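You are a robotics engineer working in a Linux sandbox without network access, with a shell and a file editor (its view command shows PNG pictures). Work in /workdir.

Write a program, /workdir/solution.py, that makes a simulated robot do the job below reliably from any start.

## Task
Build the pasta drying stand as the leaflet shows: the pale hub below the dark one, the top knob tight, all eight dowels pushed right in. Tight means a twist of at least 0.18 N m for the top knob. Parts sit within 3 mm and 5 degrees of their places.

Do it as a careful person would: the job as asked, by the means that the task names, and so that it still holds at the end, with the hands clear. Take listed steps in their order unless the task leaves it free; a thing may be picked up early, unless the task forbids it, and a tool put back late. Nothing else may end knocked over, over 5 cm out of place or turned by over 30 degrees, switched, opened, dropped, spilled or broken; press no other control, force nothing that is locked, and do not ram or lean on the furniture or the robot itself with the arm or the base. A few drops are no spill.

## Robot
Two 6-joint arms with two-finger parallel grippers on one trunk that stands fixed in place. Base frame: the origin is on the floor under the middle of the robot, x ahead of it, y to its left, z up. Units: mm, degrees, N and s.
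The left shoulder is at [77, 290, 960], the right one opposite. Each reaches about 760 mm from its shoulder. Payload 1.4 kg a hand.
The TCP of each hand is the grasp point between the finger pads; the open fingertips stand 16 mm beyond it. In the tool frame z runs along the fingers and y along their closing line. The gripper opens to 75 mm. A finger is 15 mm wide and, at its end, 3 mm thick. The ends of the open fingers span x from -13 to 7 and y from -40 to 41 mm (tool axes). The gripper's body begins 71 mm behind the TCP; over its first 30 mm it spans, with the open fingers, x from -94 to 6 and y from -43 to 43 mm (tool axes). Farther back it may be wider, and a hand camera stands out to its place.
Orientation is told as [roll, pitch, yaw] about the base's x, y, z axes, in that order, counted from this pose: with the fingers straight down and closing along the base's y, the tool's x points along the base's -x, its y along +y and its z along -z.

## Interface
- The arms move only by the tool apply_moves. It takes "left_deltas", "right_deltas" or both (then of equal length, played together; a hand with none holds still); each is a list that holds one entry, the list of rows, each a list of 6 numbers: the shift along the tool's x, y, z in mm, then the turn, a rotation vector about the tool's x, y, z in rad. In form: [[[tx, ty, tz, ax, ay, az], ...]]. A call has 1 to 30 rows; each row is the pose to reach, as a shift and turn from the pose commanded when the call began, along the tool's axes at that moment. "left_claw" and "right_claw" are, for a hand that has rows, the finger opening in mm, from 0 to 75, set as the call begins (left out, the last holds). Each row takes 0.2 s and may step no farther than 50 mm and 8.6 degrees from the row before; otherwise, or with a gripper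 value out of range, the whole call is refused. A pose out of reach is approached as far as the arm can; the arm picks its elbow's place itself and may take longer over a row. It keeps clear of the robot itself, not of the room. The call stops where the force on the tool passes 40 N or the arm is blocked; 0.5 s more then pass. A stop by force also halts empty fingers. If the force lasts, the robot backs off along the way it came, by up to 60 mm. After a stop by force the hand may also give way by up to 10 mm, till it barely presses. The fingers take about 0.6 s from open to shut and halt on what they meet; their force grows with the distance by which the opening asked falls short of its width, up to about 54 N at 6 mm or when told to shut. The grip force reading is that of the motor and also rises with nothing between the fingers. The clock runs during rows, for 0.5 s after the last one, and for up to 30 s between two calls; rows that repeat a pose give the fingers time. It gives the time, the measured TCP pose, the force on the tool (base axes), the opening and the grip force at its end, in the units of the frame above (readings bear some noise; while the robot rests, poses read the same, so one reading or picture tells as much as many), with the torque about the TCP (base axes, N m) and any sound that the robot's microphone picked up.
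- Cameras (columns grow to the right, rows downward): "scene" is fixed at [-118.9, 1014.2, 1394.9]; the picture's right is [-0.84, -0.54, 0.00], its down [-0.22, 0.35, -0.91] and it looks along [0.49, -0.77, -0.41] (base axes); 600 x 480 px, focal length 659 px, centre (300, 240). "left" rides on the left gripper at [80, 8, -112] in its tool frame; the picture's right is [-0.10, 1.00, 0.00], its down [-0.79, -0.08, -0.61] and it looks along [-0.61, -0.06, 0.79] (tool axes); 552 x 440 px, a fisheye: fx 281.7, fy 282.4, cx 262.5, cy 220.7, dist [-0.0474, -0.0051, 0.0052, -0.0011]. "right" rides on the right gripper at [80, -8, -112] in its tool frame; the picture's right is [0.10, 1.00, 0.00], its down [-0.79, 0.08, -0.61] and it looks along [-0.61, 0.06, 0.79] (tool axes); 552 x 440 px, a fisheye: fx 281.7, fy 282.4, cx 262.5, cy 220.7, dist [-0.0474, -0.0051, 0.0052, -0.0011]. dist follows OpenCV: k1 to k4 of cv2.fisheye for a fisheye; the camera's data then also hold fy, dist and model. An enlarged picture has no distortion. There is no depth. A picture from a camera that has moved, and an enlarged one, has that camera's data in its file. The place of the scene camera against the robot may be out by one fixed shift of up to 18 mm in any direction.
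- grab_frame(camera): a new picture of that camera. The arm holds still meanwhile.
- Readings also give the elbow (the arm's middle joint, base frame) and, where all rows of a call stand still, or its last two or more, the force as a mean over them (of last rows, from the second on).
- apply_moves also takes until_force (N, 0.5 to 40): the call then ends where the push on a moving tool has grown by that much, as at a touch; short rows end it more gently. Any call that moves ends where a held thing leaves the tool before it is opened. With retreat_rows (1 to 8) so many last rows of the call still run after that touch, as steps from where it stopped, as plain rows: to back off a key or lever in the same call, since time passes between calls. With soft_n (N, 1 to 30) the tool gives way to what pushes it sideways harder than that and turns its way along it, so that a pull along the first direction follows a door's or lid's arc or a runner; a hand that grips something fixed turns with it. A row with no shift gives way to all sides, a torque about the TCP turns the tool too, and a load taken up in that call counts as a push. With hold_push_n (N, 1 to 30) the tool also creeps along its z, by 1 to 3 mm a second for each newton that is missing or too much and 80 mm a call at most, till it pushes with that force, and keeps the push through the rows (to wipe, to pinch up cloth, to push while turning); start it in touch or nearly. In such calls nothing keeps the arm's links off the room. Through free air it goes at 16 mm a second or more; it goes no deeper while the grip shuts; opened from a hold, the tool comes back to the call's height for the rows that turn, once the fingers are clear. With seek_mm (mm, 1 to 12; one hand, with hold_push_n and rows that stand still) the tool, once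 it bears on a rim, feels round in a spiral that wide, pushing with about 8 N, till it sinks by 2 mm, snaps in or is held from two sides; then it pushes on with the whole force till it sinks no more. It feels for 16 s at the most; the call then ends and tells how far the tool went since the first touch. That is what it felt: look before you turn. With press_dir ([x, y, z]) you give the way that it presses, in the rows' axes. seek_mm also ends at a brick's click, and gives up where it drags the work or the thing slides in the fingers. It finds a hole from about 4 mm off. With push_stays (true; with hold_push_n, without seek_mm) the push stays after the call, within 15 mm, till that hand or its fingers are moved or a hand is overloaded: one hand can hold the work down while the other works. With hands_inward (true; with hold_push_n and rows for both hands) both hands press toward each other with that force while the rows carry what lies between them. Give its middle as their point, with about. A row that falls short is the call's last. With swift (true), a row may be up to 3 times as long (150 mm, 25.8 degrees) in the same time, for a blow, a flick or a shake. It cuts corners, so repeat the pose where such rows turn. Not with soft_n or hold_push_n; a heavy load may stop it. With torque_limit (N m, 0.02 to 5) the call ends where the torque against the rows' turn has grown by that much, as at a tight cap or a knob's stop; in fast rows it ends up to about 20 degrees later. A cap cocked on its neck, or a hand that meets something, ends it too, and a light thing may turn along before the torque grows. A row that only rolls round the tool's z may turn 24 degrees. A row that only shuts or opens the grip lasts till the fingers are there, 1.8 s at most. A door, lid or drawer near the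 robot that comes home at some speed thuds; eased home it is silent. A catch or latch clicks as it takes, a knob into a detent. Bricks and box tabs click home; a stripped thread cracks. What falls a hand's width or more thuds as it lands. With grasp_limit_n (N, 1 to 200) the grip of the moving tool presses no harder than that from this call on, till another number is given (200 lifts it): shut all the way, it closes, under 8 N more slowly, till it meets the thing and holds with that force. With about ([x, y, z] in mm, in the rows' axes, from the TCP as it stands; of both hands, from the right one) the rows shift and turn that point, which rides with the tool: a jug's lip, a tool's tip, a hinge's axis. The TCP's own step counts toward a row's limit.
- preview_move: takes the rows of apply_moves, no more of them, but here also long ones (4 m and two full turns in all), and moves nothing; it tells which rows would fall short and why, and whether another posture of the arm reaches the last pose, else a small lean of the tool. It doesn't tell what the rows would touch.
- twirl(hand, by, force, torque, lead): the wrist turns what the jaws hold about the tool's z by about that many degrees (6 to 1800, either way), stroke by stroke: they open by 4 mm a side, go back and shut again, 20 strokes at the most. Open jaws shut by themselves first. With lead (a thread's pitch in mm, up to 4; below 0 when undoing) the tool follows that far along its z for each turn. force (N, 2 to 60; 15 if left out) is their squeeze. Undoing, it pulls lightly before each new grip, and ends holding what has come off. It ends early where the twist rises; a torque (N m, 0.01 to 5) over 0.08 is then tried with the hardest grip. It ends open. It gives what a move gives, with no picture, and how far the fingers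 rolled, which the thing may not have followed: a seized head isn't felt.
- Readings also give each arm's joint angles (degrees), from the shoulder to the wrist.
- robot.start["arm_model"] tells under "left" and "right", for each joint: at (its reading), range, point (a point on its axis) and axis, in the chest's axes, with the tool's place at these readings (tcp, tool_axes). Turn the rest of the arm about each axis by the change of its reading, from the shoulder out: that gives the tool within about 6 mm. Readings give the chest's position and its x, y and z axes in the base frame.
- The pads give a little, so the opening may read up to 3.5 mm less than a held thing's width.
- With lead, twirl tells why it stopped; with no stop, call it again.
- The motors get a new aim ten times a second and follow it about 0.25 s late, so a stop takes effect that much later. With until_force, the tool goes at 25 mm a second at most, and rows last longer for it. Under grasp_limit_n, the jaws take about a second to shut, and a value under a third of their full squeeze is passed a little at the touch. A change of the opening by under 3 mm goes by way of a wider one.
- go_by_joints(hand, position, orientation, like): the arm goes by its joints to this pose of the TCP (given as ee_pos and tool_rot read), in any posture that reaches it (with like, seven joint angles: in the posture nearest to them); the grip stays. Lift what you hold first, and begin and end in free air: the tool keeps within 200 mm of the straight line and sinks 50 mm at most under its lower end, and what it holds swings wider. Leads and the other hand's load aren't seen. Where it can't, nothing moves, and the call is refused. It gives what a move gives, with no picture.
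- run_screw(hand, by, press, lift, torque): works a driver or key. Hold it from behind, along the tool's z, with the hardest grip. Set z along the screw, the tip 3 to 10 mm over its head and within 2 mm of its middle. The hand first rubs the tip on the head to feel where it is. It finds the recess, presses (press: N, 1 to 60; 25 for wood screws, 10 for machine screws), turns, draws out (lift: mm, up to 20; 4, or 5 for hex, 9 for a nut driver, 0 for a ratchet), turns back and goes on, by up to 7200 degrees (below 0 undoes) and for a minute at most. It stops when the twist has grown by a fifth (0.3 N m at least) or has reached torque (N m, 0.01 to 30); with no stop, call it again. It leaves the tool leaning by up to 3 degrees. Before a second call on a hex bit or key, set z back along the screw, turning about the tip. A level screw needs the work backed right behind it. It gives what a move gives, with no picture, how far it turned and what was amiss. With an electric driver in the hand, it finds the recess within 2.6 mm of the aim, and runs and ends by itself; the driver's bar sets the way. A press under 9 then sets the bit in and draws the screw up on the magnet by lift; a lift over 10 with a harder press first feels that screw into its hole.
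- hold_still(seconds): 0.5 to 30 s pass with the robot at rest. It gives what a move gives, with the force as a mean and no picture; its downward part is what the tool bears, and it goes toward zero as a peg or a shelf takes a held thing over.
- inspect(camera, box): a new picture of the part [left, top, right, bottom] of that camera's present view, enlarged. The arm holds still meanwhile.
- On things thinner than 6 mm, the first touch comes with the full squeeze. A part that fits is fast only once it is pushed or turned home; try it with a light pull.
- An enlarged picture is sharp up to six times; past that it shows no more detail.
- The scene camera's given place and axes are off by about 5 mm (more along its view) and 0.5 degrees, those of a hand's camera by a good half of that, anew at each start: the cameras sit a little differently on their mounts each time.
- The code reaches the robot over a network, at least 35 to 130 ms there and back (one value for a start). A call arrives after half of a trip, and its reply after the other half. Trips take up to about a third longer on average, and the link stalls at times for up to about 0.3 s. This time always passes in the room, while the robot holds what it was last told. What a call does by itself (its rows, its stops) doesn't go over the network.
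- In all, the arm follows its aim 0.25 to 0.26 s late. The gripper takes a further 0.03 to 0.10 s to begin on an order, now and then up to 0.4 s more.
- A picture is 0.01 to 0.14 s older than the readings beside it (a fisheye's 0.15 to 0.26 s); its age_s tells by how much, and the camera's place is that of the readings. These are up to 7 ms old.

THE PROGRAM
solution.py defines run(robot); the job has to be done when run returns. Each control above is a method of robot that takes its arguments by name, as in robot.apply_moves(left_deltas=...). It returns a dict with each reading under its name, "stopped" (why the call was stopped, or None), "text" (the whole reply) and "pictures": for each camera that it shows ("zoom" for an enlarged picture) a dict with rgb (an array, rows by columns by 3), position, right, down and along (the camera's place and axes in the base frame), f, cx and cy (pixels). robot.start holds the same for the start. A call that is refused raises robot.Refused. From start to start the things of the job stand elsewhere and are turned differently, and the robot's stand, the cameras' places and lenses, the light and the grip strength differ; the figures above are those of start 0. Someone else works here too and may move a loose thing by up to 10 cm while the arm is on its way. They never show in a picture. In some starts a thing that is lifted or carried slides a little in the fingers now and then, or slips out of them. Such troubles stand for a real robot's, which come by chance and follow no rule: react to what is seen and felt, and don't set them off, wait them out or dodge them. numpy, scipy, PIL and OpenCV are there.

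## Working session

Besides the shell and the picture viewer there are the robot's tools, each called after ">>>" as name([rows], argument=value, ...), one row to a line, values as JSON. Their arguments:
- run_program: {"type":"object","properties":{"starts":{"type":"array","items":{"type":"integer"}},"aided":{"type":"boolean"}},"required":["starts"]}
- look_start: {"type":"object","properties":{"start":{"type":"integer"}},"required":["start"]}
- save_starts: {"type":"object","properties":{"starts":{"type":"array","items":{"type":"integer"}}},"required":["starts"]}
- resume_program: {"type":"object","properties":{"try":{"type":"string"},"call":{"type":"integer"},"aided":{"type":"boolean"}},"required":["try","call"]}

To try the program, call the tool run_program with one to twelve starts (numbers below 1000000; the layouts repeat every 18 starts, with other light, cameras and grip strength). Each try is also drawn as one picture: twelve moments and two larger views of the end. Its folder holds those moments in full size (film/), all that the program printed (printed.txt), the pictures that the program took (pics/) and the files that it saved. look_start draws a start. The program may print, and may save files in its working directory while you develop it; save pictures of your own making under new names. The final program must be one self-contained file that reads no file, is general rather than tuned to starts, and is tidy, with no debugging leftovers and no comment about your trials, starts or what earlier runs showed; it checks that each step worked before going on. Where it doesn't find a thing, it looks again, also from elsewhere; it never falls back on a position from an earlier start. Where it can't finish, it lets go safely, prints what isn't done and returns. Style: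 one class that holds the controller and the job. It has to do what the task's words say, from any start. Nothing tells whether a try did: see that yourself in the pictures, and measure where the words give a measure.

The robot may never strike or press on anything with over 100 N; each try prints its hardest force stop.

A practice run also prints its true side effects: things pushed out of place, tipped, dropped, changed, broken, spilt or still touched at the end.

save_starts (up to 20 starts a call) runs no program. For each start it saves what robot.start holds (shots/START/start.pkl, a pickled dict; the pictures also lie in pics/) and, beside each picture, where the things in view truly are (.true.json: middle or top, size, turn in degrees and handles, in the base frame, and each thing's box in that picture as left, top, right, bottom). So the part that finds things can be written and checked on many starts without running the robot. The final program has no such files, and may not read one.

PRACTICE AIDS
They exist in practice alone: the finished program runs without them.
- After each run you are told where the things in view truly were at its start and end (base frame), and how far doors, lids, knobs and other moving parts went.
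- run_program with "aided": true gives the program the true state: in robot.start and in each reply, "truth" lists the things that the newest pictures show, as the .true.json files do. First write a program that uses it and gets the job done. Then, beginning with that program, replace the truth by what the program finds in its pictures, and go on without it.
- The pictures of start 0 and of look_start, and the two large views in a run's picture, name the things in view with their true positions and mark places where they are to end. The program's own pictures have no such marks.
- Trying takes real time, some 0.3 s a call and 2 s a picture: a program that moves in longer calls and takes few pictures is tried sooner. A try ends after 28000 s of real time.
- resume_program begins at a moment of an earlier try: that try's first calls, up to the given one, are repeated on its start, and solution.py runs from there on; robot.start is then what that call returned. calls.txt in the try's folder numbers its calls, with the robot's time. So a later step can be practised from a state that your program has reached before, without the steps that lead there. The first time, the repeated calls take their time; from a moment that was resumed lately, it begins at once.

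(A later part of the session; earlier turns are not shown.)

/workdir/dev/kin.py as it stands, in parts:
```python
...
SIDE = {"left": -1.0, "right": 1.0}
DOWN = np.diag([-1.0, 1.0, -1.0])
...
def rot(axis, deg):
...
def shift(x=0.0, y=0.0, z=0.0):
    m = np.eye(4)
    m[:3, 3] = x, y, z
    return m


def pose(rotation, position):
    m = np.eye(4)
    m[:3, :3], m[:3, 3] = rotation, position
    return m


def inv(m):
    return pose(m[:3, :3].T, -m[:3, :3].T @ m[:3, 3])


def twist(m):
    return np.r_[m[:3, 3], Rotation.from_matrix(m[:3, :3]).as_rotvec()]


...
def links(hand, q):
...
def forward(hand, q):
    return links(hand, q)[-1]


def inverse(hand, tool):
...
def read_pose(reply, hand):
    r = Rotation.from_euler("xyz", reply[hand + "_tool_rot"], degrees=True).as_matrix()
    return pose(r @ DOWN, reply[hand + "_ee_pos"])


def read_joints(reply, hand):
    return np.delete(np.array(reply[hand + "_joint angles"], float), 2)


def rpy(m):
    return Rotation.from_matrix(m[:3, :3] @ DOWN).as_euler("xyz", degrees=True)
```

View /workdir/v/a.png

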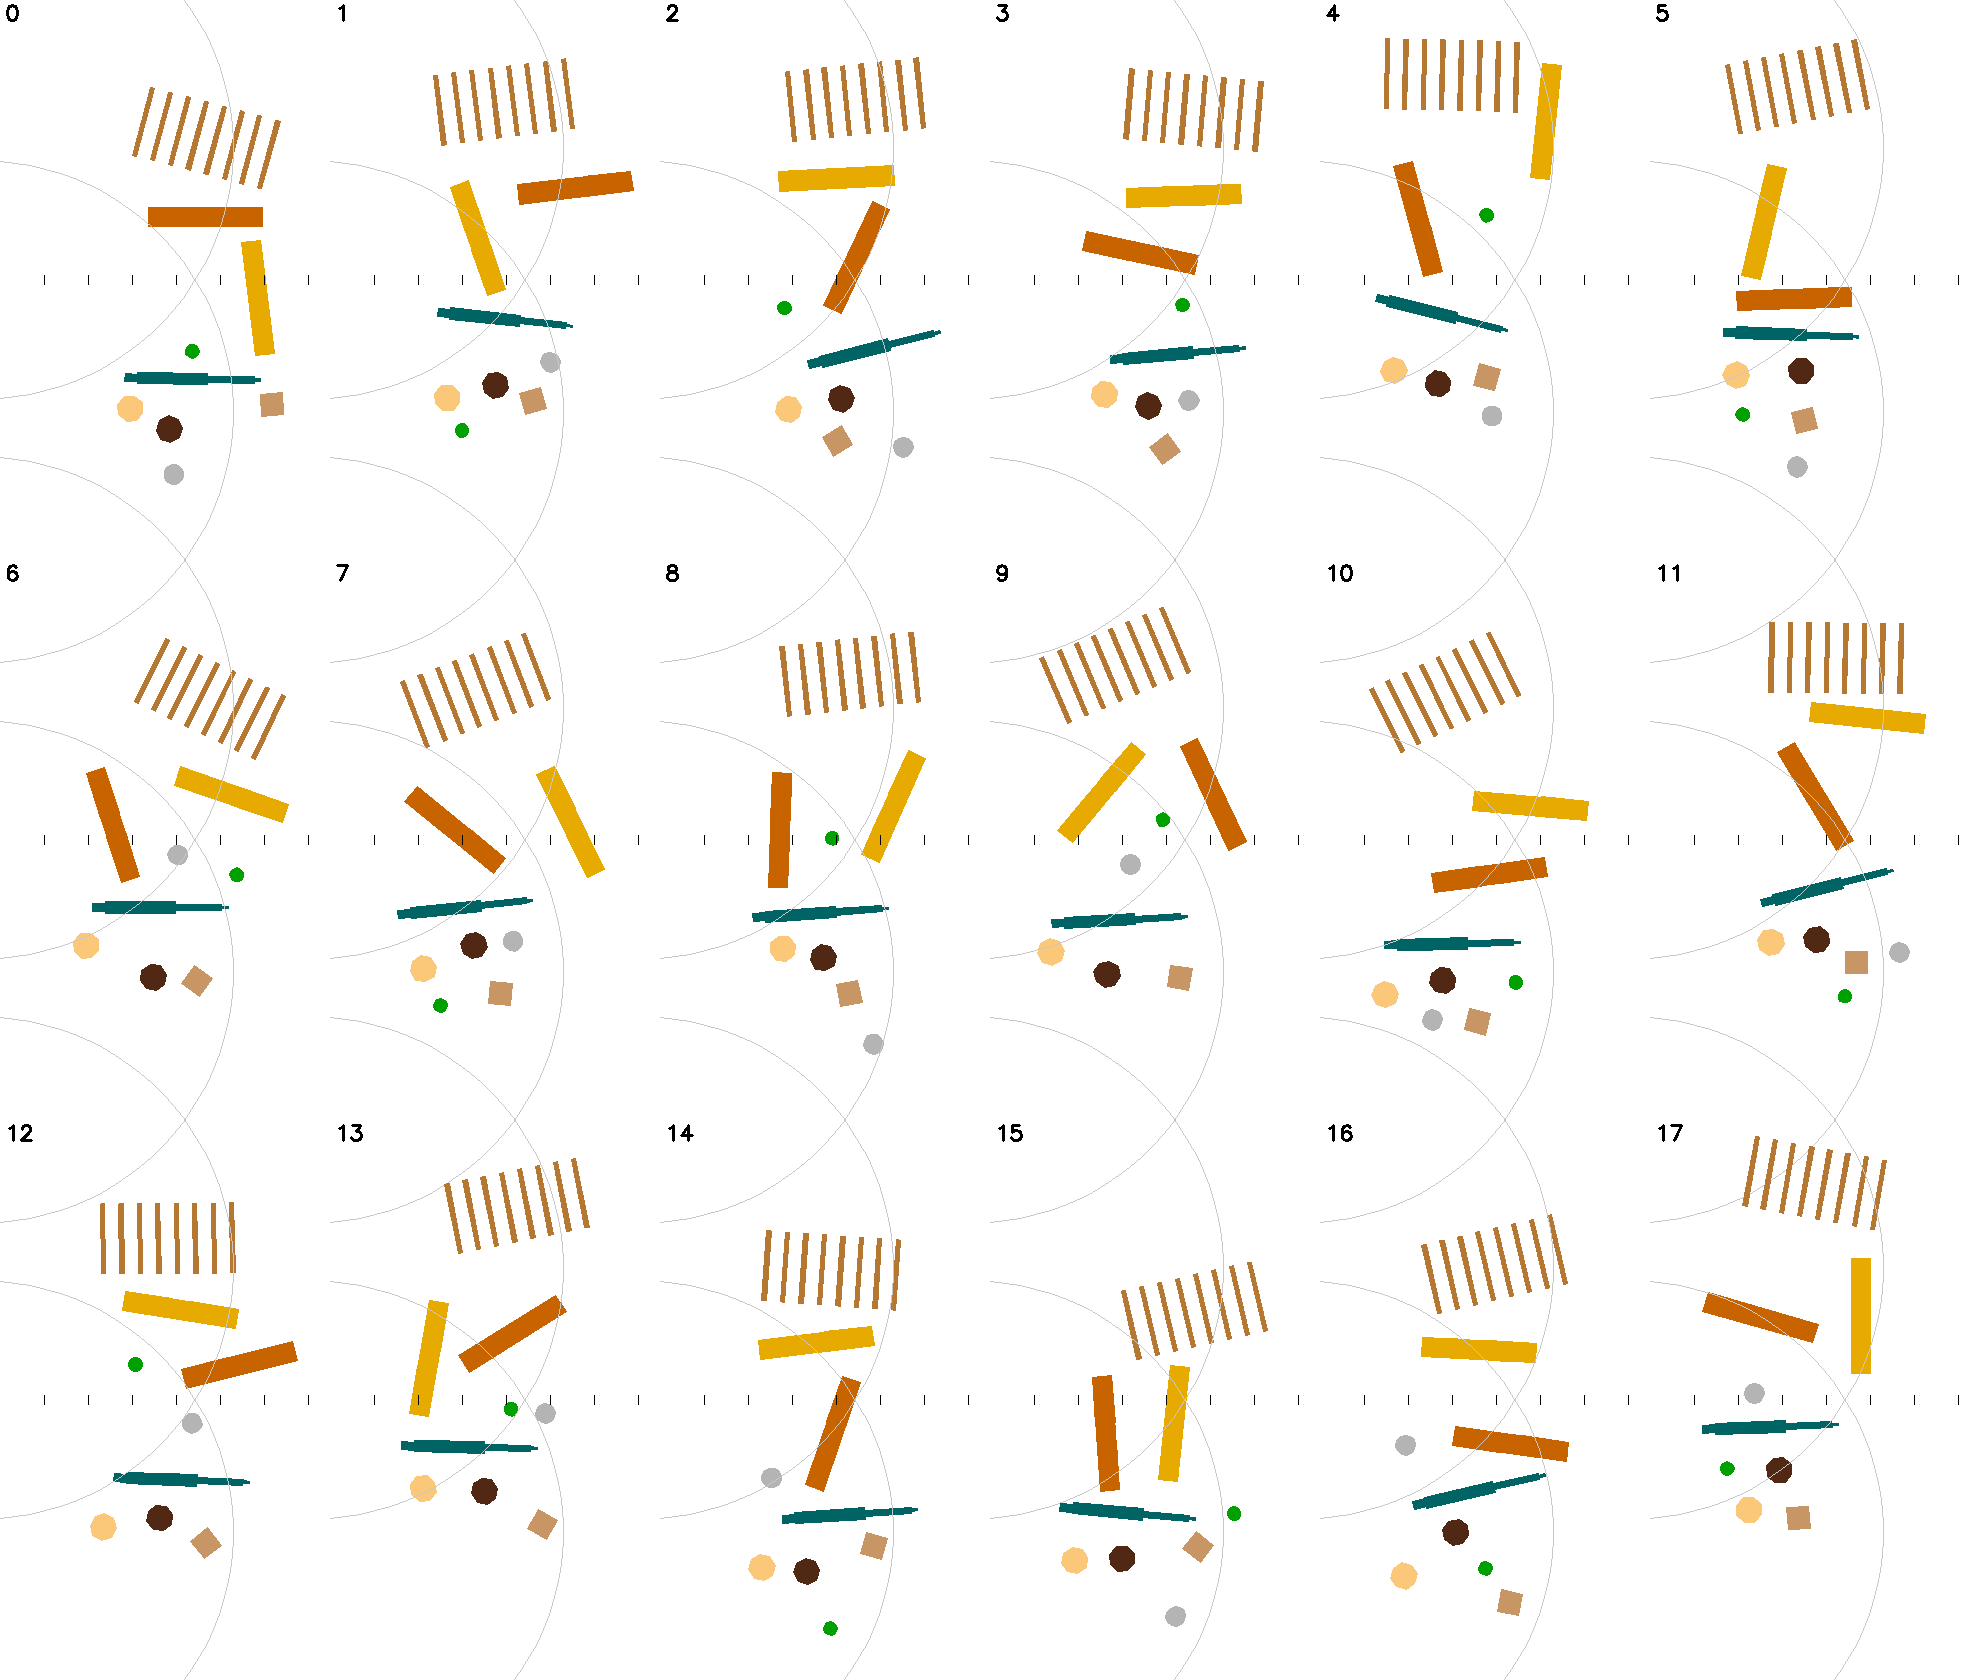

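```bash
cd /workdir; cat > dev/exp3.py <<'E'
import sys, pickle
sys.path.insert(0,'/workdir/dev')
from kin import *
def tool(p,yaw=0,tilt=0):
    return shift(*p)@rot('z',yaw)@rot('y',-tilt)@pose(DOWN,[0,0,0])
DB=np.array([0.3,0.95,0.55,0.6,0.65,0.4])
def run(robot):
    log=[]; cmd={}
    rng=np.random.default_rng(1)
    def go(h,T):
        robot.go_by_joints(hand=h,position=T[:3,3].tolist(),orientation=rpy(T).tolist()); cmd[h]=T
    def play(Q,tag):
        a={}
        for h in Q:
            a[h+'_deltas']=[[twist(inv(cmd[h])@forward(h,q)).tolist() for q in Q[h]]]
            cmd[h]=forward(h,Q[h][-1])
        r=robot.apply_moves(**a)
        r.pop('pictures',None)
        log.append(dict(tag=tag,Q=Q,r=r))
        return r
    for pi,(p,yaw,tilt) in enumerate((([430,150,900],-20,0),([430,150,1060],-20,40))):
        T={'left':tool(p,yaw,tilt),'right':tool(np.array(p)*[1,-1,1],-yaw,tilt)}
        for h in T: go(h,T[h])
        q0={h:inverse(h,T[h]) for h in T}
        # staircase
        if pi==0:
          for k in list(range(0,13))+list(range(12,-13,-1))+list(range(-12,8)):
            play({h:[q0[h]+DB*k*0.2] for h in T},(pi,'stair',k))
        # back off and return
        for n in (1,3,6):
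            for k in range(4):
                s=rng.choice([-1,1],6); e=rng.normal(0,0.2,6)
                play({h:[q0[h]+e-s*DB*2.5]*2+[q0[h]+e+s*DB*(-2.5+3.5*(i+1)/n) for i in range(n)] for h in T},(pi,'ret',n,s,e))
        # decaying dither
        for n,hold in ((8,1),(16,1),(28,1),(7,2),(14,2)):
            for k in range(4):
                s=rng.choice([-1,1],6); e=rng.normal(0,0.2,6)
                A=np.linspace(3.0 if hold==1 else 2.0,0.6,n)
                play({h:[q0[h]+e+s*DB*a*(-1)**i for i,a in enumerate(A) for _ in range(hold)]+[q0[h]+e] for h in T},(pi,'dith',(n,hold),s,e))
        log.append(dict(tag=(pi,'q0'),q0=q0))
    print(log[-2]['r']['text'])
    pickle.dump(log,open('log.pkl','wb'))
E
cp dev/exp3.py solution.py
```

```text
(no output)
```

>>> run_program(starts=[8,3])

```text
start 8: the program crashed; ended at 75 s after 74 calls; force stops 0; side effects: none; picture: runs/008_start8/film.png
truly, at the start (base frame, mm): drilled foot bar middle [373.0, 22.0, 755.0], turned 88.0 degrees; cross bar middle [631.0, 76.0, 755.0], turned -114.0 degrees; post middle [465.0, -166.0, 753.0], turned -86.0 degrees; lifting rod middle [530.0, -349.0, 818.0], turned -169.0 degrees; pale hub middle [379.0, -247.0, 754.0], turned -94.0 degrees; dowel middle [386.0, 361.0, 757.0], turned -174.0 degrees; dowel middle [428.0, 365.0, 757.0], turned -174.0 degrees; dowel middle [470.0, 370.0, 757.0], turned -174.0 degrees; dowel middle [512.0, 375.0, 757.0], turned -174.0 degrees; dark hub middle [471.0, -268.0, 754.0], turned -101.0 degrees; dowel middle [553.0, 379.0, 757.0], turned -174.0 degrees; dowel middle [595.0, 384.0, 757.0], turned -174.0 degrees; dowel middle [637.0, 389.0, 757.0], turned -174.0 degrees; dowel middle [679.0, 393.0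, 757.0], turned -174.0 degrees; spacer middle [491.0, 4.0, 760.0], turned -138.0 degrees; cover disc middle [585.0, -464.0, 745.0], turned 66.0 degrees
truly, at the end (base frame, mm): drilled foot bar middle [373.0, 22.0, 755.0], turned 88.0 degrees; cross bar middle [631.0, 76.0, 755.0], turned -114.0 degrees; post middle [465.0, -166.0, 753.0], turned -86.0 degrees; lifting rod middle [530.0, -349.0, 818.0], turned -169.0 degrees; pale hub middle [379.0, -247.0, 754.0], turned -94.0 degrees; dowel middle [386.0, 361.0, 757.0], turned -174.0 degrees; dowel middle [428.0, 365.0, 757.0], turned -174.0 degrees; dowel middle [470.0, 370.0, 757.0], turned -174.0 degrees; dowel middle [512.0, 375.0, 757.0], turned -174.0 degrees; dark hub middle [471.0, -268.0, 754.0], turned -101.0 degrees; dowel middle [553.0, 379.0, 757.0], turned -174.0 degrees; dowel middle [595.0, 384.0, 757.0], turned -174.0 degrees; dowel middle [637.0, 389.0, 757.0], turned -174.0 degrees; dowel middle [679.0, 393.0, 757.0], turned -174.0 degrees; spacer middle [491.0, 4.0, 760.0], turned -138.0 degrees; cover disc middle [585.0, -464.0, 745.0], turned 66.0 degrees
Traceback (most recent call last):
  File "solution.py", line 39, in run
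    play({h:[q0[h]+e+s*DB*a*(-1)**i for i,a in enumerate(A) for _ in range(hold)]+[q0[h]+e] for h in T},(pi,'dith',(n,hold),s,e))
    ~~~~^^^^^^^^^^^^^^^^^^^^^^^^^^^^^^^^^^^^^^^^^^^^^^^^^^^^^^^^^^^^^^^^^^^^^^^^^^^^^^^^^^^^^^^^^^^^^^^^^^^^^^^^^^^^^^^^^^^^^^^^^
  File "solution.py", line 17, in play
    r=robot.apply_moves(**a)
Refused: row 2 steps farther than a row can; nothing moved

start 3: the program crashed; ended at 74 s after 74 calls; force stops 0; side effects: none; picture: runs/008_start3/film.png
truly, at the start (base frame, mm): drilled foot bar middle [442.0, 62.0, 755.0], turned 168.0 degrees; cross bar middle [540.0, 191.0, 755.0], turned -178.0 degrees; post middle [527.0, -168.0, 753.0], turned -85.0 degrees; lifting rod middle [498.0, -385.0, 818.0], turned -143.0 degrees; pale hub middle [360.0, -260.0, 754.0], turned 176.0 degrees; dowel middle [416.0, 400.0, 757.0], turned 175.0 degrees; dowel middle [458.0, 396.0, 757.0], turned 175.0 degrees; dowel middle [499.0, 392.0, 757.0], turned 175.0 degrees; dowel middle [541.0, 388.0, 757.0], turned 175.0 degrees; dark hub middle [460.0, -286.0, 754.0], turned -110.0 degrees; dowel middle [583.0, 384.0, 757.0], turned 175.0 degrees; dowel middle [625.0, 380.0, 757.0], turned 175.0 degrees; dowel middle [667.0, 376.0, 757.0], turned 175.0 degrees; dowel middle [709.0, 372.0, 757.0], turned 175.0 degrees; spacer middle [538.0, -57.0, 760.0], turned 47.0 degrees; cover disc middle [552.0, -274.0, 745.0], turned -120.0 degrees
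truly, at the end (base frame, mm): drilled foot bar middle [442.0, 62.0, 755.0], turned 168.0 degrees; cross bar middle [540.0, 191.0, 755.0], turned -178.0 degrees; post middle [527.0, -168.0, 753.0], turned -85.0 degrees; lifting rod middle [498.0, -385.0, 818.0], turned -143.0 degrees; pale hub middle [360.0, -260.0, 754.0], turned 176.0 degrees; dowel middle [416.0, 400.0, 757.0], turned 175.0 degrees; dowel middle [458.0, 396.0, 757.0], turned 175.0 degrees; dowel middle [499.0, 392.0, 757.0], turned 175.0 degrees; dowel middle [541.0, 388.0, 757.0], turned 175.0 degrees; dark hub middle [460.0, -286.0, 754.0], turned -110.0 degrees; dowel middle [583.0, 384.0, 757.0], turned 175.0 degrees; dowel middle [625.0, 380.0, 757.0], turned 175.0 degrees; dowel middle [667.0, 376.0, 757.0], turned 175.0 degrees; dowel middle [709.0, 372.0, 757.0], turned 175.0 degrees; spacer middle [538.0, -57.0, 760.0], turned 47.0 degrees; cover disc middle [552.0, -274.0, 745.0], turned -120.0 degrees
Traceback (most recent call last):
  File "solution.py", line 39, in run
    play({h:[q0[h]+e+s*DB*a*(-1)**i for i,a in enumerate(A) for _ in range(hold)]+[q0[h]+e] for h in T},(pi,'dith',(n,hold),s,e))
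    ~~~~^^^^^^^^^^^^^^^^^^^^^^^^^^^^^^^^^^^^^^^^^^^^^^^^^^^^^^^^^^^^^^^^^^^^^^^^^^^^^^^^^^^^^^^^^^^^^^^^^^^^^^^^^^^^^^^^^^^^^^^^^
  File "solution.py", line 17, in play
    r=robot.apply_moves(**a)
Refused: row 2 steps farther than a row can; nothing moved
```

```bash
cd /workdir; sed -i 's/A=np.linspace(3.0 if hold==1 else 2.0,0.6,n)/A=np.linspace(2.2 if hold==1 else 1.8,0.6,n)/; s/^        log.append(dict(tag=tag,Q=Q,r=r))/        log.append(dict(tag=tag,Q=Q,r=r,q0=q0)); pickle.dump(log,open("log.pkl","wb"))/; s/for n in (1,3,6):/for n in (2,6):/' dev/exp3.py; cp dev/exp3.py solution.py
```

```text
(no output)
```

>>> run_program(starts=[8,3], aided=true)

```text
start 8: the program crashed; ended at 74 s after 72 calls; force stops 0; side effects: none; picture: runs/009_start8/film.png
truly, at the start (base frame, mm): drilled foot bar middle [373.0, 22.0, 755.0], turned 88.0 degrees; cross bar middle [631.0, 76.0, 755.0], turned -114.0 degrees; post middle [465.0, -166.0, 753.0], turned -86.0 degrees; lifting rod middle [530.0, -349.0, 818.0], turned -169.0 degrees; pale hub middle [379.0, -247.0, 754.0], turned -94.0 degrees; dowel middle [386.0, 361.0, 757.0], turned -174.0 degrees; dowel middle [428.0, 365.0, 757.0], turned -174.0 degrees; dowel middle [470.0, 370.0, 757.0], turned -174.0 degrees; dowel middle [512.0, 375.0, 757.0], turned -174.0 degrees; dark hub middle [471.0, -268.0, 754.0], turned -101.0 degrees; dowel middle [553.0, 379.0, 757.0], turned -174.0 degrees; dowel middle [595.0, 384.0, 757.0], turned -174.0 degrees; dowel middle [637.0, 389.0, 757.0], turned -174.0 degrees; dowel middle [679.0, 393.0, 757.0], turned -174.0 degrees; spacer middle [491.0, 4.0, 760.0], turned -138.0 degrees; cover disc middle [585.0, -464.0, 745.0], turned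 66.0 degrees
truly, at the end (base frame, mm): drilled foot bar middle [373.0, 22.0, 755.0], turned 88.0 degrees; cross bar middle [631.0, 76.0, 755.0], turned -114.0 degrees; post middle [465.0, -166.0, 753.0], turned -86.0 degrees; lifting rod middle [530.0, -349.0, 818.0], turned -169.0 degrees; pale hub middle [379.0, -247.0, 754.0], turned -94.0 degrees; dowel middle [386.0, 361.0, 757.0], turned -174.0 degrees; dowel middle [428.0, 365.0, 757.0], turned -174.0 degrees; dowel middle [470.0, 370.0, 757.0], turned -174.0 degrees; dowel middle [512.0, 375.0, 757.0], turned -174.0 degrees; dark hub middle [471.0, -268.0, 754.0], turned -101.0 degrees; dowel middle [553.0, 379.0, 757.0], turned -174.0 degrees; dowel middle [595.0, 384.0, 757.0], turned -174.0 degrees; dowel middle [637.0, 389.0, 757.0], turned -174.0 degrees; dowel middle [679.0, 393.0, 757.0], turned -174.0 degrees; spacer middle [491.0, 4.0, 760.0], turned -138.0 degrees; cover disc middle [585.0, -464.0, 745.0], turned 66.0 degrees
Traceback (most recent call last):
  File "solution.py", line 39, in run
    play({h:[q0[h]+e+s*DB*a*(-1)**i for i,a in enumerate(A) for _ in range(hold)]+[q0[h]+e] for h in T},(pi,'dith',(n,hold),s,e))
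    ~~~~^^^^^^^^^^^^^^^^^^^^^^^^^^^^^^^^^^^^^^^^^^^^^^^^^^^^^^^^^^^^^^^^^^^^^^^^^^^^^^^^^^^^^^^^^^^^^^^^^^^^^^^^^^^^^^^^^^^^^^^^^
  File "solution.py", line 17, in play
    r=robot.apply_moves(**a)
Refused: row 2 steps farther than a row can; nothing moved

start 3: the program crashed; ended at 74 s after 72 calls; force stops 0; side effects: none; picture: runs/009_start3/film.png
truly, at the start (base frame, mm): drilled foot bar middle [442.0, 62.0, 755.0], turned 168.0 degrees; cross bar middle [540.0, 191.0, 755.0], turned -178.0 degrees; post middle [527.0, -168.0, 753.0], turned -85.0 degrees; lifting rod middle [498.0, -385.0, 818.0], turned -143.0 degrees; pale hub middle [360.0, -260.0, 754.0], turned 176.0 degrees; dowel middle [416.0, 400.0, 757.0], turned 175.0 degrees; dowel middle [458.0, 396.0, 757.0], turned 175.0 degrees; dowel middle [499.0, 392.0, 757.0], turned 175.0 degrees; dowel middle [541.0, 388.0, 757.0], turned 175.0 degrees; dark hub middle [460.0, -286.0, 754.0], turned -110.0 degrees; dowel middle [583.0, 384.0, 757.0], turned 175.0 degrees; dowel middle [625.0, 380.0, 757.0], turned 175.0 degrees; dowel middle [667.0, 376.0, 757.0], turned 175.0 degrees; dowel middle [709.0, 372.0, 757.0], turned 175.0 degrees; spacer middle [538.0, -57.0, 760.0], turned 47.0 degrees; cover disc middle [552.0, -274.0, 745.0], turned -120.0 degrees
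truly, at the end (base frame, mm): drilled foot bar middle [442.0, 62.0, 755.0], turned 168.0 degrees; cross bar middle [540.0, 191.0, 755.0], turned -178.0 degrees; post middle [527.0, -168.0, 753.0], turned -85.0 degrees; lifting rod middle [498.0, -385.0, 818.0], turned -143.0 degrees; pale hub middle [360.0, -260.0, 754.0], turned 176.0 degrees; dowel middle [416.0, 400.0, 757.0], turned 175.0 degrees; dowel middle [458.0, 396.0, 757.0], turned 175.0 degrees; dowel middle [499.0, 392.0, 757.0], turned 175.0 degrees; dowel middle [541.0, 388.0, 757.0], turned 175.0 degrees; dark hub middle [460.0, -286.0, 754.0], turned -110.0 degrees; dowel middle [583.0, 384.0, 757.0], turned 175.0 degrees; dowel middle [625.0, 380.0, 757.0], turned 175.0 degrees; dowel middle [667.0, 376.0, 757.0], turned 175.0 degrees; dowel middle [709.0, 372.0, 757.0], turned 175.0 degrees; spacer middle [538.0, -57.0, 760.0], turned 47.0 degrees; cover disc middle [552.0, -274.0, 745.0], turned -120.0 degrees
Traceback (most recent call last):
  File "solution.py", line 39, in run
    play({h:[q0[h]+e+s*DB*a*(-1)**i for i,a in enumerate(A) for _ in range(hold)]+[q0[h]+e] for h in T},(pi,'dith',(n,hold),s,e))
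    ~~~~^^^^^^^^^^^^^^^^^^^^^^^^^^^^^^^^^^^^^^^^^^^^^^^^^^^^^^^^^^^^^^^^^^^^^^^^^^^^^^^^^^^^^^^^^^^^^^^^^^^^^^^^^^^^^^^^^^^^^^^^^
  File "solution.py", line 17, in play
    r=robot.apply_moves(**a)
Refused: row 2 steps farther than a row can; nothing moved
```

```bash
cd /workdir; cat > dev/a3.py <<'E'
import sys,pickle
sys.path.insert(0,'/workdir/dev')
from kin import *
np.set_printoptions(precision=2,suppress=True,linewidth=200,floatmode='fixed',sign=' ')
DB=np.array([0.3,0.95,0.55,0.6,0.65,0.4])
L=pickle.load(open(sys.argv[1],'rb'))
print(L[5]['r']['text'])
h=sys.argv[2]
for e in L:
    if 'r' not in e: continue
    r=e['r']; T=read_pose(r,h); q=inverse(h,T); q0=e['q0'][h]; c=e['Q'][h][-1]
    F=links(h,q); s=SIDE[h]
    ax=[F[0][:3,2]*s,F[1][:3,1],F[2][:3,1],F[3][:3,1],-s*F[4][:3,2],s*F[5][:3,0]]
    tau=np.array([a@(np.cross((T[:3,3]-f[:3,3])/1000,r[h+'_wrist_force'])+r[h+'_wrist_torque']) for a,f in zip(ax,F)])
    if e['tag'][1]=='stair': print('%3d'%e['tag'][2],q-q0,c-q,tau)
    elif e['tag'][1]=='ret': print('ret',e['tag'][2],(c-q)*e['tag'][3],e['tag'][3])
    else: print('dith',e['tag'][2],(c-q),T[:3,3]-forward(h,c)[:3,3])
E
python3 dev/a3.py runs/009_start8/log.pkl right
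```

```text
t: 7.3
left_ee_pos: [425.9, 149.3, 896.9]
left_tool_rot: [0.0, 1.1, -20.0]
left_wrist_force: [1.3, -0.3, 0.7]
left_wrist_torque: [-0.05, 0.03, -0.03]
left_gripper_width: 74.8
left_gripper_force: 0.1
left_joint angles: [22.2, 41.0, 0.0, 68.0, 72.1, 90.0, 2.1]
left_elbow: [236.9, 227.4, 1158.2]
right_ee_pos: [426.4, -150.4, 898.0]
right_tool_rot: [-0.5, 0.8, 19.9]
right_wrist_force: [-0.4, 0.3, 1.1]
right_wrist_torque: [0.0, 0.01, 0.03]
right_gripper_width: 75.3
right_gripper_force: 0.0
right_joint angles: [22.1, 40.7, 0.0, 68.3, 71.9, 90.5, 2.2]
right_elbow: [237.6, -227.1, 1159.7]
left joints allow a turn about the tool's z of: [120.0, -120.0]
right joints allow a turn about the tool's z of: [120.0, -120.0]
chest position: [-0.0, -0.2, 960.0]
chest axes: [[1.0, 0.0, 0.0], [0.0, 1.0, 0.0], [0.0, 0.0, 1.0]]
  0 [ 0.16 -0.92  0.95 -0.12  0.30  0.26] [-0.16  0.92 -0.95  0.12 -0.30 -0.26] [ 0.22  0.58  1.01  0.70 -0.09  0.06]
  1 [ 0.19 -0.57  0.64 -0.06  0.40  0.29] [-0.13  0.76 -0.53  0.18 -0.27 -0.21] [ 0.05  0.27  1.09  0.98 -0.06  0.02]
  2 [ 0.19 -0.46  0.52 -0.05  0.40  0.29] [-0.07  0.84 -0.30  0.29 -0.14 -0.13] [-0.16 -0.04 -0.04 -0.01  0.07  0.00]
  3 [ 0.27 -0.35  0.45  0.02  0.50  0.37] [-0.09  0.92 -0.12  0.34 -0.11 -0.13] [ 0.14 -0.19  0.12  0.28 -0.06  0.02]
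  4 [ 0.32  0.05  0.51  0.25  0.47  0.32] [-0.08  0.71 -0.07  0.23  0.05  0.00] [ 0.34 -0.05  0.55  0.62 -0.16  0.02]
  5 [ 0.29  0.04  0.53  0.25  0.47  0.39] [ 0.01  0.91  0.02  0.35  0.18  0.01] [ 0.20 -0.39 -0.15  0.12 -0.08 -0.01]
  6 [ 0.36  0.28  0.37  0.37  0.46  0.36] [ 0.00  0.86  0.29  0.35  0.32  0.12] [-0.04 -0.33 -0.17  0.06 -0.03 -0.01]
  7 [ 0.42  0.47  0.63  0.42  0.64  0.42] [ 0.00  0.86  0.14  0.42  0.27  0.14] [ 0.21 -0.60 -0.72 -0.35 -0.09  0.00]
  8 [ 0.48  0.52  0.97  0.53  0.62  0.37] [ 0.00  1.00 -0.09  0.43  0.42  0.27] [ 0.02 -0.59 -0.28  0.14 -0.03 -0.01]
  9 [ 0.39  0.71  1.14  0.68  0.70  0.48] [ 0.15  1.00 -0.15  0.40  0.47  0.24] [-0.14 -0.19  0.18  0.32  0.03 -0.02]
 10 [ 0.50  0.71  1.46  0.57  0.99  0.40] [ 0.10  1.19 -0.36  0.63  0.31  0.40] [-0.14 -0.37 -0.14  0.10  0.04 -0.05]
 11 [ 0.55  1.00  1.62  0.84  1.16  0.54] [ 0.11  1.09 -0.41  0.48  0.27  0.34] [-0.39  0.63  1.38  0.98  0.10 -0.10]
 12 [ 0.46  1.32  1.58  0.95  1.05  0.45] [ 0.26  0.96 -0.26  0.49  0.51  0.51] [ 0.02 -0.44 -0.58 -0.31 -0.03 -0.01]
 12 [ 0.50  1.39  1.50  1.05  1.04  0.50] [ 0.22  0.89 -0.18  0.39  0.52  0.46] [ 0.18 -0.11  0.07  0.15 -0.09 -0.05]
 11 [ 0.47  1.45  1.49  1.30  1.03  0.47] [ 0.19  0.64 -0.28  0.02  0.40  0.41] [ 0.12  0.51  1.07  0.75 -0.07 -0.01]
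 10 [ 0.50  1.67  0.82  1.56  1.03  0.50] [ 0.10  0.23  0.28 -0.36  0.27  0.30] [-0.34  0.64  1.39  1.02  0.15 -0.06]
  9 [ 0.52  1.58  0.97  1.30  1.04  0.52] [ 0.02  0.13  0.02 -0.22  0.13  0.20] [-0.13  0.25  0.23  0.07  0.04  0.02]
  8 [ 0.52  1.52  1.01  1.02  1.05  0.51] [-0.04  0.00 -0.13 -0.06 -0.01  0.13] [-0.34  0.07 -0.16 -0.20  0.17 -0.09]
  7 [ 0.30  1.55  0.83  0.96  0.96  0.50] [ 0.12 -0.22 -0.06 -0.12 -0.05  0.06] [ 0.30 -0.09 -1.20 -1.19 -0.12  0.08]
  6 [ 0.44  1.51  1.00  0.84  0.97  0.43] [-0.08 -0.37 -0.34 -0.12 -0.19  0.05] [-0.08  0.29  0.38  0.19  0.04 -0.03]
  5 [ 0.34  1.51  0.93  0.71  0.97  0.54] [-0.04 -0.56 -0.38 -0.11 -0.32 -0.14] [ 0.24  0.12  0.47  0.44 -0.12  0.01]
  4 [ 0.34  1.54  0.85  0.75  0.87  0.43] [-0.10 -0.78 -0.41 -0.27 -0.35 -0.11] [ 0.01  0.18 -0.18 -0.32  0.01  0.02]
  3 [ 0.36  1.39  0.80  0.54  0.79  0.46] [-0.18 -0.82 -0.47 -0.18 -0.40 -0.22] [ 0.09  0.27  0.44  0.27 -0.01 -0.00]
  2 [ 0.25  1.49  0.15  0.70  0.81  0.45] [-0.13 -1.11  0.07 -0.46 -0.55 -0.29] [ 0.19  0.63  0.95  0.57 -0.08  0.01]
  1 [ 0.44  1.35 -0.26  0.45  0.74  0.54] [-0.38 -1.16  0.37 -0.33 -0.61 -0.46] [ 0.03 -0.40 -1.56 -1.39 -0.00 -0.05]
  0 [ 0.17  1.54 -0.44  0.72  0.43  0.37] [-0.17 -1.54  0.44 -0.72 -0.43 -0.37] [ 0.12  0.78  1.01  0.54 -0.03  0.07]
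 -1 [ 0.22  1.16 -0.31  0.36  0.45  0.42] [-0.28 -1.35  0.20 -0.48 -0.58 -0.50] [ 0.18 -0.18 -0.79 -0.71 -0.00  0.03]
 -2 [ 0.22  0.87 -0.22  0.17  0.47  0.12] [-0.34 -1.25  0.00 -0.41 -0.73 -0.28] [ 0.22 -0.16 -0.63 -0.54 -0.09  0.06]
 -3 [ 0.11  0.77 -0.22  0.15  0.07  0.21] [-0.29 -1.34 -0.11 -0.51 -0.46 -0.45] [ 0.23 -0.08 -0.90 -0.92 -0.09  0.04]
 -4 [ 0.02  0.37 -0.30 -0.18 -0.20  0.12] [-0.26 -1.13 -0.14 -0.30 -0.32 -0.44] [ 0.02 -0.55 -1.72 -1.44 -0.02  0.09]
 -5 [-0.02  0.10 -0.26 -0.25 -0.19  0.08] [-0.28 -1.05 -0.29 -0.35 -0.46 -0.48] [ 0.59  0.69  0.66  0.23 -0.23  0.11]
 -6 [ 0.02 -0.11 -0.17 -0.33 -0.18 -0.18] [-0.38 -1.03 -0.49 -0.39 -0.60 -0.30] [ 0.22 -0.10 -1.37 -1.38 -0.01 -0.02]
 -7 [-0.16 -0.14 -0.51 -0.37 -0.37 -0.36] [-0.26 -1.19 -0.26 -0.47 -0.54 -0.20] [ 0.28  0.63  0.29 -0.13 -0.10  0.11]
 -8 [-0.30 -0.47 -0.31 -0.84 -0.66 -0.30] [-0.18 -1.05 -0.57 -0.12 -0.38 -0.34] [ 0.41  0.08 -0.52 -0.60 -0.11  0.05]
 -9 [-0.31 -0.46 -0.58 -0.77 -0.55 -0.31] [-0.23 -1.25 -0.41 -0.31 -0.62 -0.41] [ 0.20 -0.01 -0.88 -0.92 -0.07  0.05]
-10 [-0.32 -0.83 -0.62 -0.87 -0.84 -0.33] [-0.28 -1.07 -0.48 -0.33 -0.46 -0.47] [ 0.47  0.30 -0.20 -0.43 -0.13  0.05]
-11 [-0.42 -1.01 -0.92 -0.99 -1.04 -0.72] [-0.24 -1.08 -0.29 -0.33 -0.39 -0.16] [ 0.19  0.41  0.35  0.12 -0.04 -0.00]
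-12 [-0.61 -1.05 -0.92 -0.95 -1.15 -0.81] [-0.11 -1.23 -0.40 -0.49 -0.41 -0.15] [-0.17  0.32 -0.28 -0.53  0.10  0.05]
-12 [-0.60 -1.01 -0.98 -0.93 -1.15 -0.80] [-0.12 -1.27 -0.34 -0.51 -0.41 -0.16] [ 0.07  0.19  0.03 -0.11 -0.01  0.02]
-11 [-0.55 -1.22 -0.81 -1.10 -1.04 -0.76] [-0.11 -0.87 -0.40 -0.22 -0.39 -0.12] [ 0.10  0.36  0.24  0.02 -0.01 -0.02]
-10 [-0.53 -1.20 -0.82 -1.10 -0.94 -0.73] [-0.07 -0.70 -0.28 -0.10 -0.36 -0.07] [-0.00  0.06  0.09  0.04 -0.02  0.01]
 -9 [-0.54 -1.15 -0.94 -0.83 -1.04 -0.74] [-0.00 -0.56 -0.05 -0.25 -0.13  0.02] [ 0.11 -0.34 -0.92 -0.76 -0.05  0.04]
 -8 [-0.52 -1.21 -0.62 -0.99 -1.04 -0.72] [ 0.04 -0.31 -0.26  0.03  0.00  0.08] [-0.16 -0.42 -0.91 -0.68  0.09 -0.00]
 -7 [-0.42 -1.25 -0.53 -0.84 -1.05 -0.72] [-0.00 -0.08 -0.24  0.00  0.14  0.16] [-0.03 -0.30 -0.48 -0.28  0.02 -0.03]
 -6 [-0.33 -1.17 -0.57 -0.77 -0.95 -0.63] [-0.03  0.03 -0.09  0.05  0.17  0.15] [-0.01 -0.15  0.16  0.27  0.03 -0.04]
 -5 [-0.41 -1.24 -0.54 -0.64 -0.95 -0.71] [ 0.11  0.29 -0.01  0.04  0.30  0.31] [-0.11 -0.24 -0.35 -0.21  0.03 -0.01]
 -4 [-0.29 -1.08 -0.50 -0.43 -0.86 -0.69] [ 0.05  0.32  0.06 -0.05  0.34  0.37] [-0.16  0.22  0.73  0.62  0.09 -0.02]
 -3 [-0.33 -1.08 -0.49 -0.35 -0.86 -0.53] [ 0.15  0.51  0.16 -0.01  0.47  0.29] [-0.19  0.26  0.61  0.46  0.06 -0.05]
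 -2 [-0.24 -1.12 -0.34 -0.46 -0.66 -0.54] [ 0.12  0.74  0.12  0.22  0.40  0.38] [-0.27  0.10  0.84  0.85  0.05 -0.02]
 -1 [-0.25 -1.13 -0.02 -0.46 -0.56 -0.45] [ 0.19  0.94 -0.09  0.34  0.43  0.37] [-0.09 -0.04  0.96  1.02 -0.05 -0.01]
  0 [-0.21 -0.94  0.00 -0.37 -0.57 -0.51] [ 0.21  0.94 -0.00  0.37  0.57  0.51] [ 0.18  0.00  0.23  0.23 -0.08  0.01]
  1 [-0.19 -0.33  0.20  0.02 -0.40 -0.09] [ 0.25  0.52 -0.09  0.10  0.53  0.17] [-0.21  0.69  1.50  1.10  0.05  0.00]
  2 [-0.19 -0.33  0.20 -0.08 -0.39 -0.09] [ 0.31  0.71  0.02  0.32  0.65  0.25] [ 0.10 -0.51 -0.35 -0.02 -0.10  0.03]
  3 [-0.14 -0.18  0.19  0.09 -0.20 -0.04] [ 0.32  0.75  0.14  0.27  0.59  0.28] [-0.16 -0.22 -0.10  0.07  0.01 -0.04]
  4 [-0.08 -0.15  0.37  0.18 -0.11 -0.08] [ 0.32  0.91  0.07  0.30  0.63  0.40] [-0.41 -0.64 -0.66 -0.25  0.15 -0.08]
  5 [ 0.10  0.13  0.67  0.60  0.25 -0.00] [ 0.20  0.82 -0.12 -0.00  0.40  0.40] [ 0.16  0.89  2.03  1.52 -0.12  0.02]
  6 [ 0.18  0.48  0.78  0.75  0.34 -0.02] [ 0.18  0.66 -0.12 -0.03  0.44  0.50] [-0.13  0.49  1.68  1.41  0.00 -0.04]
  7 [ 0.18  0.40  0.88  0.53  0.34 -0.02] [ 0.24  0.93 -0.11  0.31  0.57  0.58] [ 0.13 -0.12  0.18  0.28 -0.09 -0.03]
ret 2 [ 0.41  1.07 -0.23  0.62  0.41  0.37] [-1  1  1  1 -1 -1]
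ret 2 [ 0.31  1.87  1.00  0.35  0.48  0.48] [-1 -1  1  1  1  1]
ret 2 [ 0.19  1.15 -0.11  0.11  0.52  0.51] [ 1 -1  1 -1 -1  1]
ret 2 [ 0.05  1.04  0.26  0.40  0.53  0.21] [ 1 -1  1 -1 -1  1]
ret 6 [ 0.35  0.66 -0.37  0.77  0.64  0.47] [-1 -1  1  1  1 -1]
ret 6 [ 0.17  1.06 -0.44  0.74  0.53  0.12] [ 1  1  1  1  1  1]
ret 6 [ 0.38  0.76  1.10  0.16  0.75  0.39] [-1 -1 -1 -1 -1  1]
ret 6 [ 0.31  0.98  0.98  0.66  0.51  0.37] [-1  1 -1  1  1 -1]
dith (8, 1) [-0.12 -0.10 -0.42  0.23 -0.02 -0.16] [-1.34  0.47 -2.34]
dith (8, 1) [-0.12 -0.17 -0.08  0.03 -0.09 -0.10] [-0.65  0.48 -1.44]
dith (8, 1) [-0.15 -0.28  0.03 -0.14 -0.02 -0.22] [-1.13  0.78 -1.64]
```

```bash
cd /workdir; cat > dev/a3.py <<'E'
import sys,pickle
sys.path.insert(0,'/workdir/dev')
from kin import *
np.set_printoptions(precision=2,suppress=True,linewidth=200,floatmode='fixed',sign=' ')
L=pickle.load(open(sys.argv[1],'rb'))
h=sys.argv[2]
for e in L[:42]:
    if 'r' not in e: continue
    r=e['r']; T=read_pose(r,h); q=read_joints(r,h); q0=e['q0'][h]; c=e['Q'][h][-1]
    if e['tag'][1]=='stair': print('%3d'%e['tag'][2],q-q0.round(1),c-q,(twist(inv(forward(h,q))@T)*[1,1,1,57,57,57]), r[h+'_wrist_force'])
E
python3 dev/a3.py runs/009_start8/log.pkl right
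```

```text
  0 [ 0.10 -0.90  1.00 -0.20  0.40  0.30] [-0.14  0.90 -0.95  0.16 -0.40 -0.34] [ 0.12  0.34 -0.17 -0.10  0.01 -0.10] [-3.0, -0.5, -1.0]
  1 [ 0.20 -0.50  0.50  0.00  0.40  0.30] [-0.18  0.69 -0.34  0.08 -0.27 -0.26] [ 0.36 -0.34  0.27  0.00  0.02 -0.00] [-3.9, -1.4, -0.1]
  2 [ 0.20 -0.50  0.50 -0.10  0.40  0.30] [-0.12  0.88 -0.23  0.30 -0.14 -0.18] [ 0.37 -0.40  0.49  0.00  0.11 -0.00] [0.2, -0.3, 0.1]
  3 [ 0.20 -0.40  0.60 -0.10  0.50  0.30] [-0.06  0.97 -0.22  0.42 -0.11 -0.10] [-0.09  0.26 -0.13 -0.00  0.02 -0.00] [-1.0, 0.0, 0.7]
  4 [ 0.30  0.10  0.50  0.20  0.50  0.30] [-0.10  0.66 -0.01  0.24  0.02 -0.02] [ 0.26 -0.09 -0.11 -0.03  0.02 -0.00] [-2.7, -0.2, 0.5]
  5 [ 0.20  0.10  0.60  0.20  0.50  0.30] [ 0.06  0.85 -0.00  0.36  0.15  0.06] [-0.13  0.52 -0.48 -0.03 -0.08  0.00] [-0.4, 0.3, 1.1]
  6 [ 0.30  0.20  0.60  0.20  0.50  0.30] [ 0.02  0.94  0.11  0.48  0.28  0.14] [-0.22  0.28 -0.24 -0.04  0.02 -0.00] [0.0, -0.1, 0.9]
  7 [ 0.30  0.50  0.60  0.50  0.60  0.30] [ 0.08  0.83  0.22  0.30  0.31  0.22] [-0.16  0.49  0.16  0.04 -0.08  0.00] [1.4, 1.1, 1.3]
  8 [ 0.40  0.50  1.00  0.50  0.60  0.30] [ 0.04  1.02 -0.07  0.42  0.44  0.30] [ 0.08  0.22  0.18  0.02  0.02 -0.00] [-0.1, 0.0, 1.7]
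  9 [ 0.30  0.80  1.10  0.70  0.70  0.40] [ 0.20  0.91 -0.06  0.34  0.47  0.28] [ 0.06  0.37 -0.23 -0.00 -0.07 -0.00] [-1.0, -0.8, 0.7]
 10 [ 0.50  0.70  1.50  0.50  1.00  0.40] [ 0.06  1.20 -0.35  0.66  0.30  0.36] [ 0.13 -0.24  0.08 -0.01  0.04 -0.00] [-0.1, -0.5, 1.0]
 11 [ 0.50  1.10  1.50  0.90  1.10  0.50] [ 0.12  0.99 -0.24  0.38  0.33  0.34] [ 0.19 -0.10  0.00  0.05 -0.05 -0.00] [-3.9, -2.8, -1.0]
 12 [ 0.40  1.40  1.50  1.00  1.00  0.40] [ 0.28  0.88 -0.13  0.40  0.56  0.52] [ 0.09 -0.00 -0.02  0.04 -0.06 -0.00] [1.4, 0.6, 0.9]
 12 [ 0.50  1.40  1.60  1.00  1.10  0.40] [ 0.18  0.88 -0.23  0.40  0.46  0.52] [-0.20  0.01 -0.27 -0.07 -0.05  0.10] [-0.6, 0.1, 0.4]
 11 [ 0.50  1.50  1.50  1.30  1.10  0.40] [ 0.12  0.59 -0.24 -0.02  0.33  0.44] [-0.05 -0.20 -0.14 -0.08 -0.05  0.09] [-3.4, -1.1, -0.8]
 10 [ 0.50  1.60  1.00  1.40  1.00  0.50] [ 0.06  0.30  0.15 -0.24  0.30  0.26] [-0.07 -0.35 -0.13  0.03  0.05 -0.01] [-4.0, -2.6, -0.9]
  9 [ 0.50  1.60  1.00  1.30  1.00  0.40] [ 0.00  0.11  0.04 -0.26  0.17  0.28] [-0.15 -0.14 -0.04  0.04 -0.05  0.10] [-0.3, -0.4, -0.6]
  8 [ 0.50  1.60  1.00  1.00  1.00  0.50] [-0.06 -0.08 -0.07 -0.08  0.04  0.10] [ 0.07 -0.33 -0.34  0.05 -0.05 -0.00] [1.2, -0.6, -0.3]
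  7 [ 0.30  1.50  1.00  0.80  0.90  0.40] [ 0.08 -0.17 -0.18 -0.00  0.01  0.12] [-0.02 -0.36 -0.20  0.06  0.04  0.10] [4.4, 2.7, -0.6]
  6 [ 0.40  1.60  1.00  0.90  1.00  0.40] [-0.08 -0.46 -0.29 -0.22 -0.22  0.04] [-0.34  0.09 -0.37 -0.04 -0.16 -0.00] [-0.8, -0.6, -0.6]
  5 [ 0.30  1.50  1.00  0.70  0.90  0.50] [-0.04 -0.55 -0.40 -0.14 -0.25 -0.14] [-0.26 -0.15 -0.02  0.07 -0.06 -0.00] [-1.8, -0.1, 0.1]
  4 [ 0.30  1.50  1.00  0.60  0.90  0.40] [-0.10 -0.74 -0.51 -0.16 -0.38 -0.12] [ 0.00  0.06 -0.21 -0.02  0.04 -0.00] [1.1, 0.5, -0.7]
  3 [ 0.30  1.40  0.80  0.50  0.80  0.40] [-0.16 -0.83 -0.42 -0.18 -0.41 -0.20] [ 0.20  0.22  0.13 -0.01  0.03 -0.00] [-1.3, -0.3, -0.5]
  2 [ 0.20  1.50  0.20  0.70  0.80  0.40] [-0.12 -1.12  0.07 -0.50 -0.54 -0.28] [-0.22  0.11 -0.10  0.00 -0.07 -0.00] [-2.7, -0.6, -1.2]
  1 [ 0.40  1.40 -0.20  0.40  0.70  0.50] [-0.38 -1.21  0.36 -0.32 -0.57 -0.46] [-0.11 -0.11 -0.42  0.03 -0.07  0.00] [5.6, 2.2, 0.1]
  0 [ 0.10  1.40 -0.30  0.60  0.40  0.40] [-0.14 -1.40  0.35 -0.64 -0.40 -0.44] [ 0.05  0.10  0.51  0.03  0.12 -0.10] [-2.6, -0.6, -1.6]
 -1 [ 0.20  1.10 -0.20  0.30  0.40  0.40] [-0.30 -1.29  0.14 -0.46 -0.53 -0.52] [-0.14 -0.26  0.17  0.05  0.02 -0.00] [2.7, 1.6, 0.0]
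 -2 [ 0.20  0.90 -0.20  0.20  0.40  0.10] [-0.36 -1.28  0.03 -0.48 -0.66 -0.30] [-0.24 -0.33 -0.10  0.07 -0.09  0.00] [2.0, 1.5, 0.1]
 -3 [ 0.10  0.80 -0.20  0.20  0.10  0.10] [-0.32 -1.37 -0.08 -0.60 -0.49 -0.38] [-0.30 -0.04 -0.03 -0.03 -0.10  0.10] [3.3, 2.0, -0.4]
 -4 [ 0.00  0.40 -0.20 -0.30 -0.20  0.10] [-0.28 -1.16 -0.19 -0.22 -0.32 -0.46] [ 0.04 -0.13 -0.47  0.00 -0.01 -0.00] [5.8, 2.6, 0.6]
 -5 [ 0.00  0.10 -0.30 -0.20 -0.20  0.10] [-0.34 -1.05 -0.20 -0.44 -0.45 -0.54] [-0.00 -0.51  0.37  0.01 -0.01 -0.00] [-1.7, 1.0, -1.6]
 -6 [ 0.00  0.00 -0.30 -0.30 -0.20 -0.30] [-0.40 -1.14 -0.31 -0.46 -0.58 -0.22] [ 0.39 -0.15 -0.04  0.02 -0.01  0.10] [5.3, 2.6, -0.5]
 -7 [-0.20 -0.20 -0.30 -0.50 -0.40 -0.30] [-0.26 -1.13 -0.42 -0.38 -0.51 -0.30] [-0.29 -0.11 -0.24  0.03 -0.01 -0.10] [-0.1, 0.9, -1.7]
 -8 [-0.30 -0.40 -0.30 -0.90 -0.60 -0.40] [-0.22 -1.12 -0.53 -0.10 -0.44 -0.28] [ 0.14 -0.06 -0.37 -0.06 -0.02  0.10] [2.0, 1.9, -0.5]
 -9 [-0.30 -0.50 -0.50 -0.90 -0.60 -0.30] [-0.28 -1.21 -0.44 -0.22 -0.57 -0.46] [ 0.21 -0.51  0.05  0.05  0.08  0.00] [3.5, 2.0, -0.4]
-10 [-0.40 -0.80 -0.60 -0.90 -0.90 -0.30] [-0.24 -1.10 -0.45 -0.34 -0.40 -0.54] [ 0.03  0.04 -0.12  0.06 -0.02 -0.10] [1.1, 1.7, -1.0]
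-11 [-0.50 -1.00 -0.80 -1.10 -1.10 -0.80] [-0.20 -1.09 -0.36 -0.26 -0.33 -0.12] [-0.08  0.21 -0.40  0.06 -0.02 -0.00] [-0.6, 0.2, -0.9]
-12 [-0.60 -1.10 -0.80 -1.10 -1.10 -0.80] [-0.16 -1.18 -0.47 -0.38 -0.46 -0.20] [ 0.15 -0.22 -0.04 -0.04  0.08  0.00] [2.0, 0.5, -1.1]
-12 [-0.60 -1.10 -0.80 -1.10 -1.10 -0.80] [-0.16 -1.18 -0.47 -0.38 -0.46 -0.20] [ 0.02 -0.16 -0.04 -0.04  0.08  0.00] [0.2, 0.3, -0.6]
-11 [-0.60 -1.20 -0.80 -1.10 -1.10 -0.80] [-0.10 -0.89 -0.36 -0.26 -0.33 -0.12] [-0.01 -0.11  0.04  0.06 -0.02 -0.00] [-0.2, 0.1, -0.9]
-10 [-0.60 -1.20 -0.80 -1.10 -1.00 -0.80] [-0.04 -0.70 -0.25 -0.14 -0.30 -0.04] [-0.06  0.05  0.14  0.06 -0.02 -0.00] [-0.3, -0.1, -0.2]
 -9 [-0.60 -1.20 -0.80 -0.90 -1.10 -0.80] [ 0.02 -0.51 -0.14 -0.22 -0.07  0.04] [-0.27  0.02 -0.03  0.06 -0.02 -0.00] [2.9, 1.5, 0.5]
```

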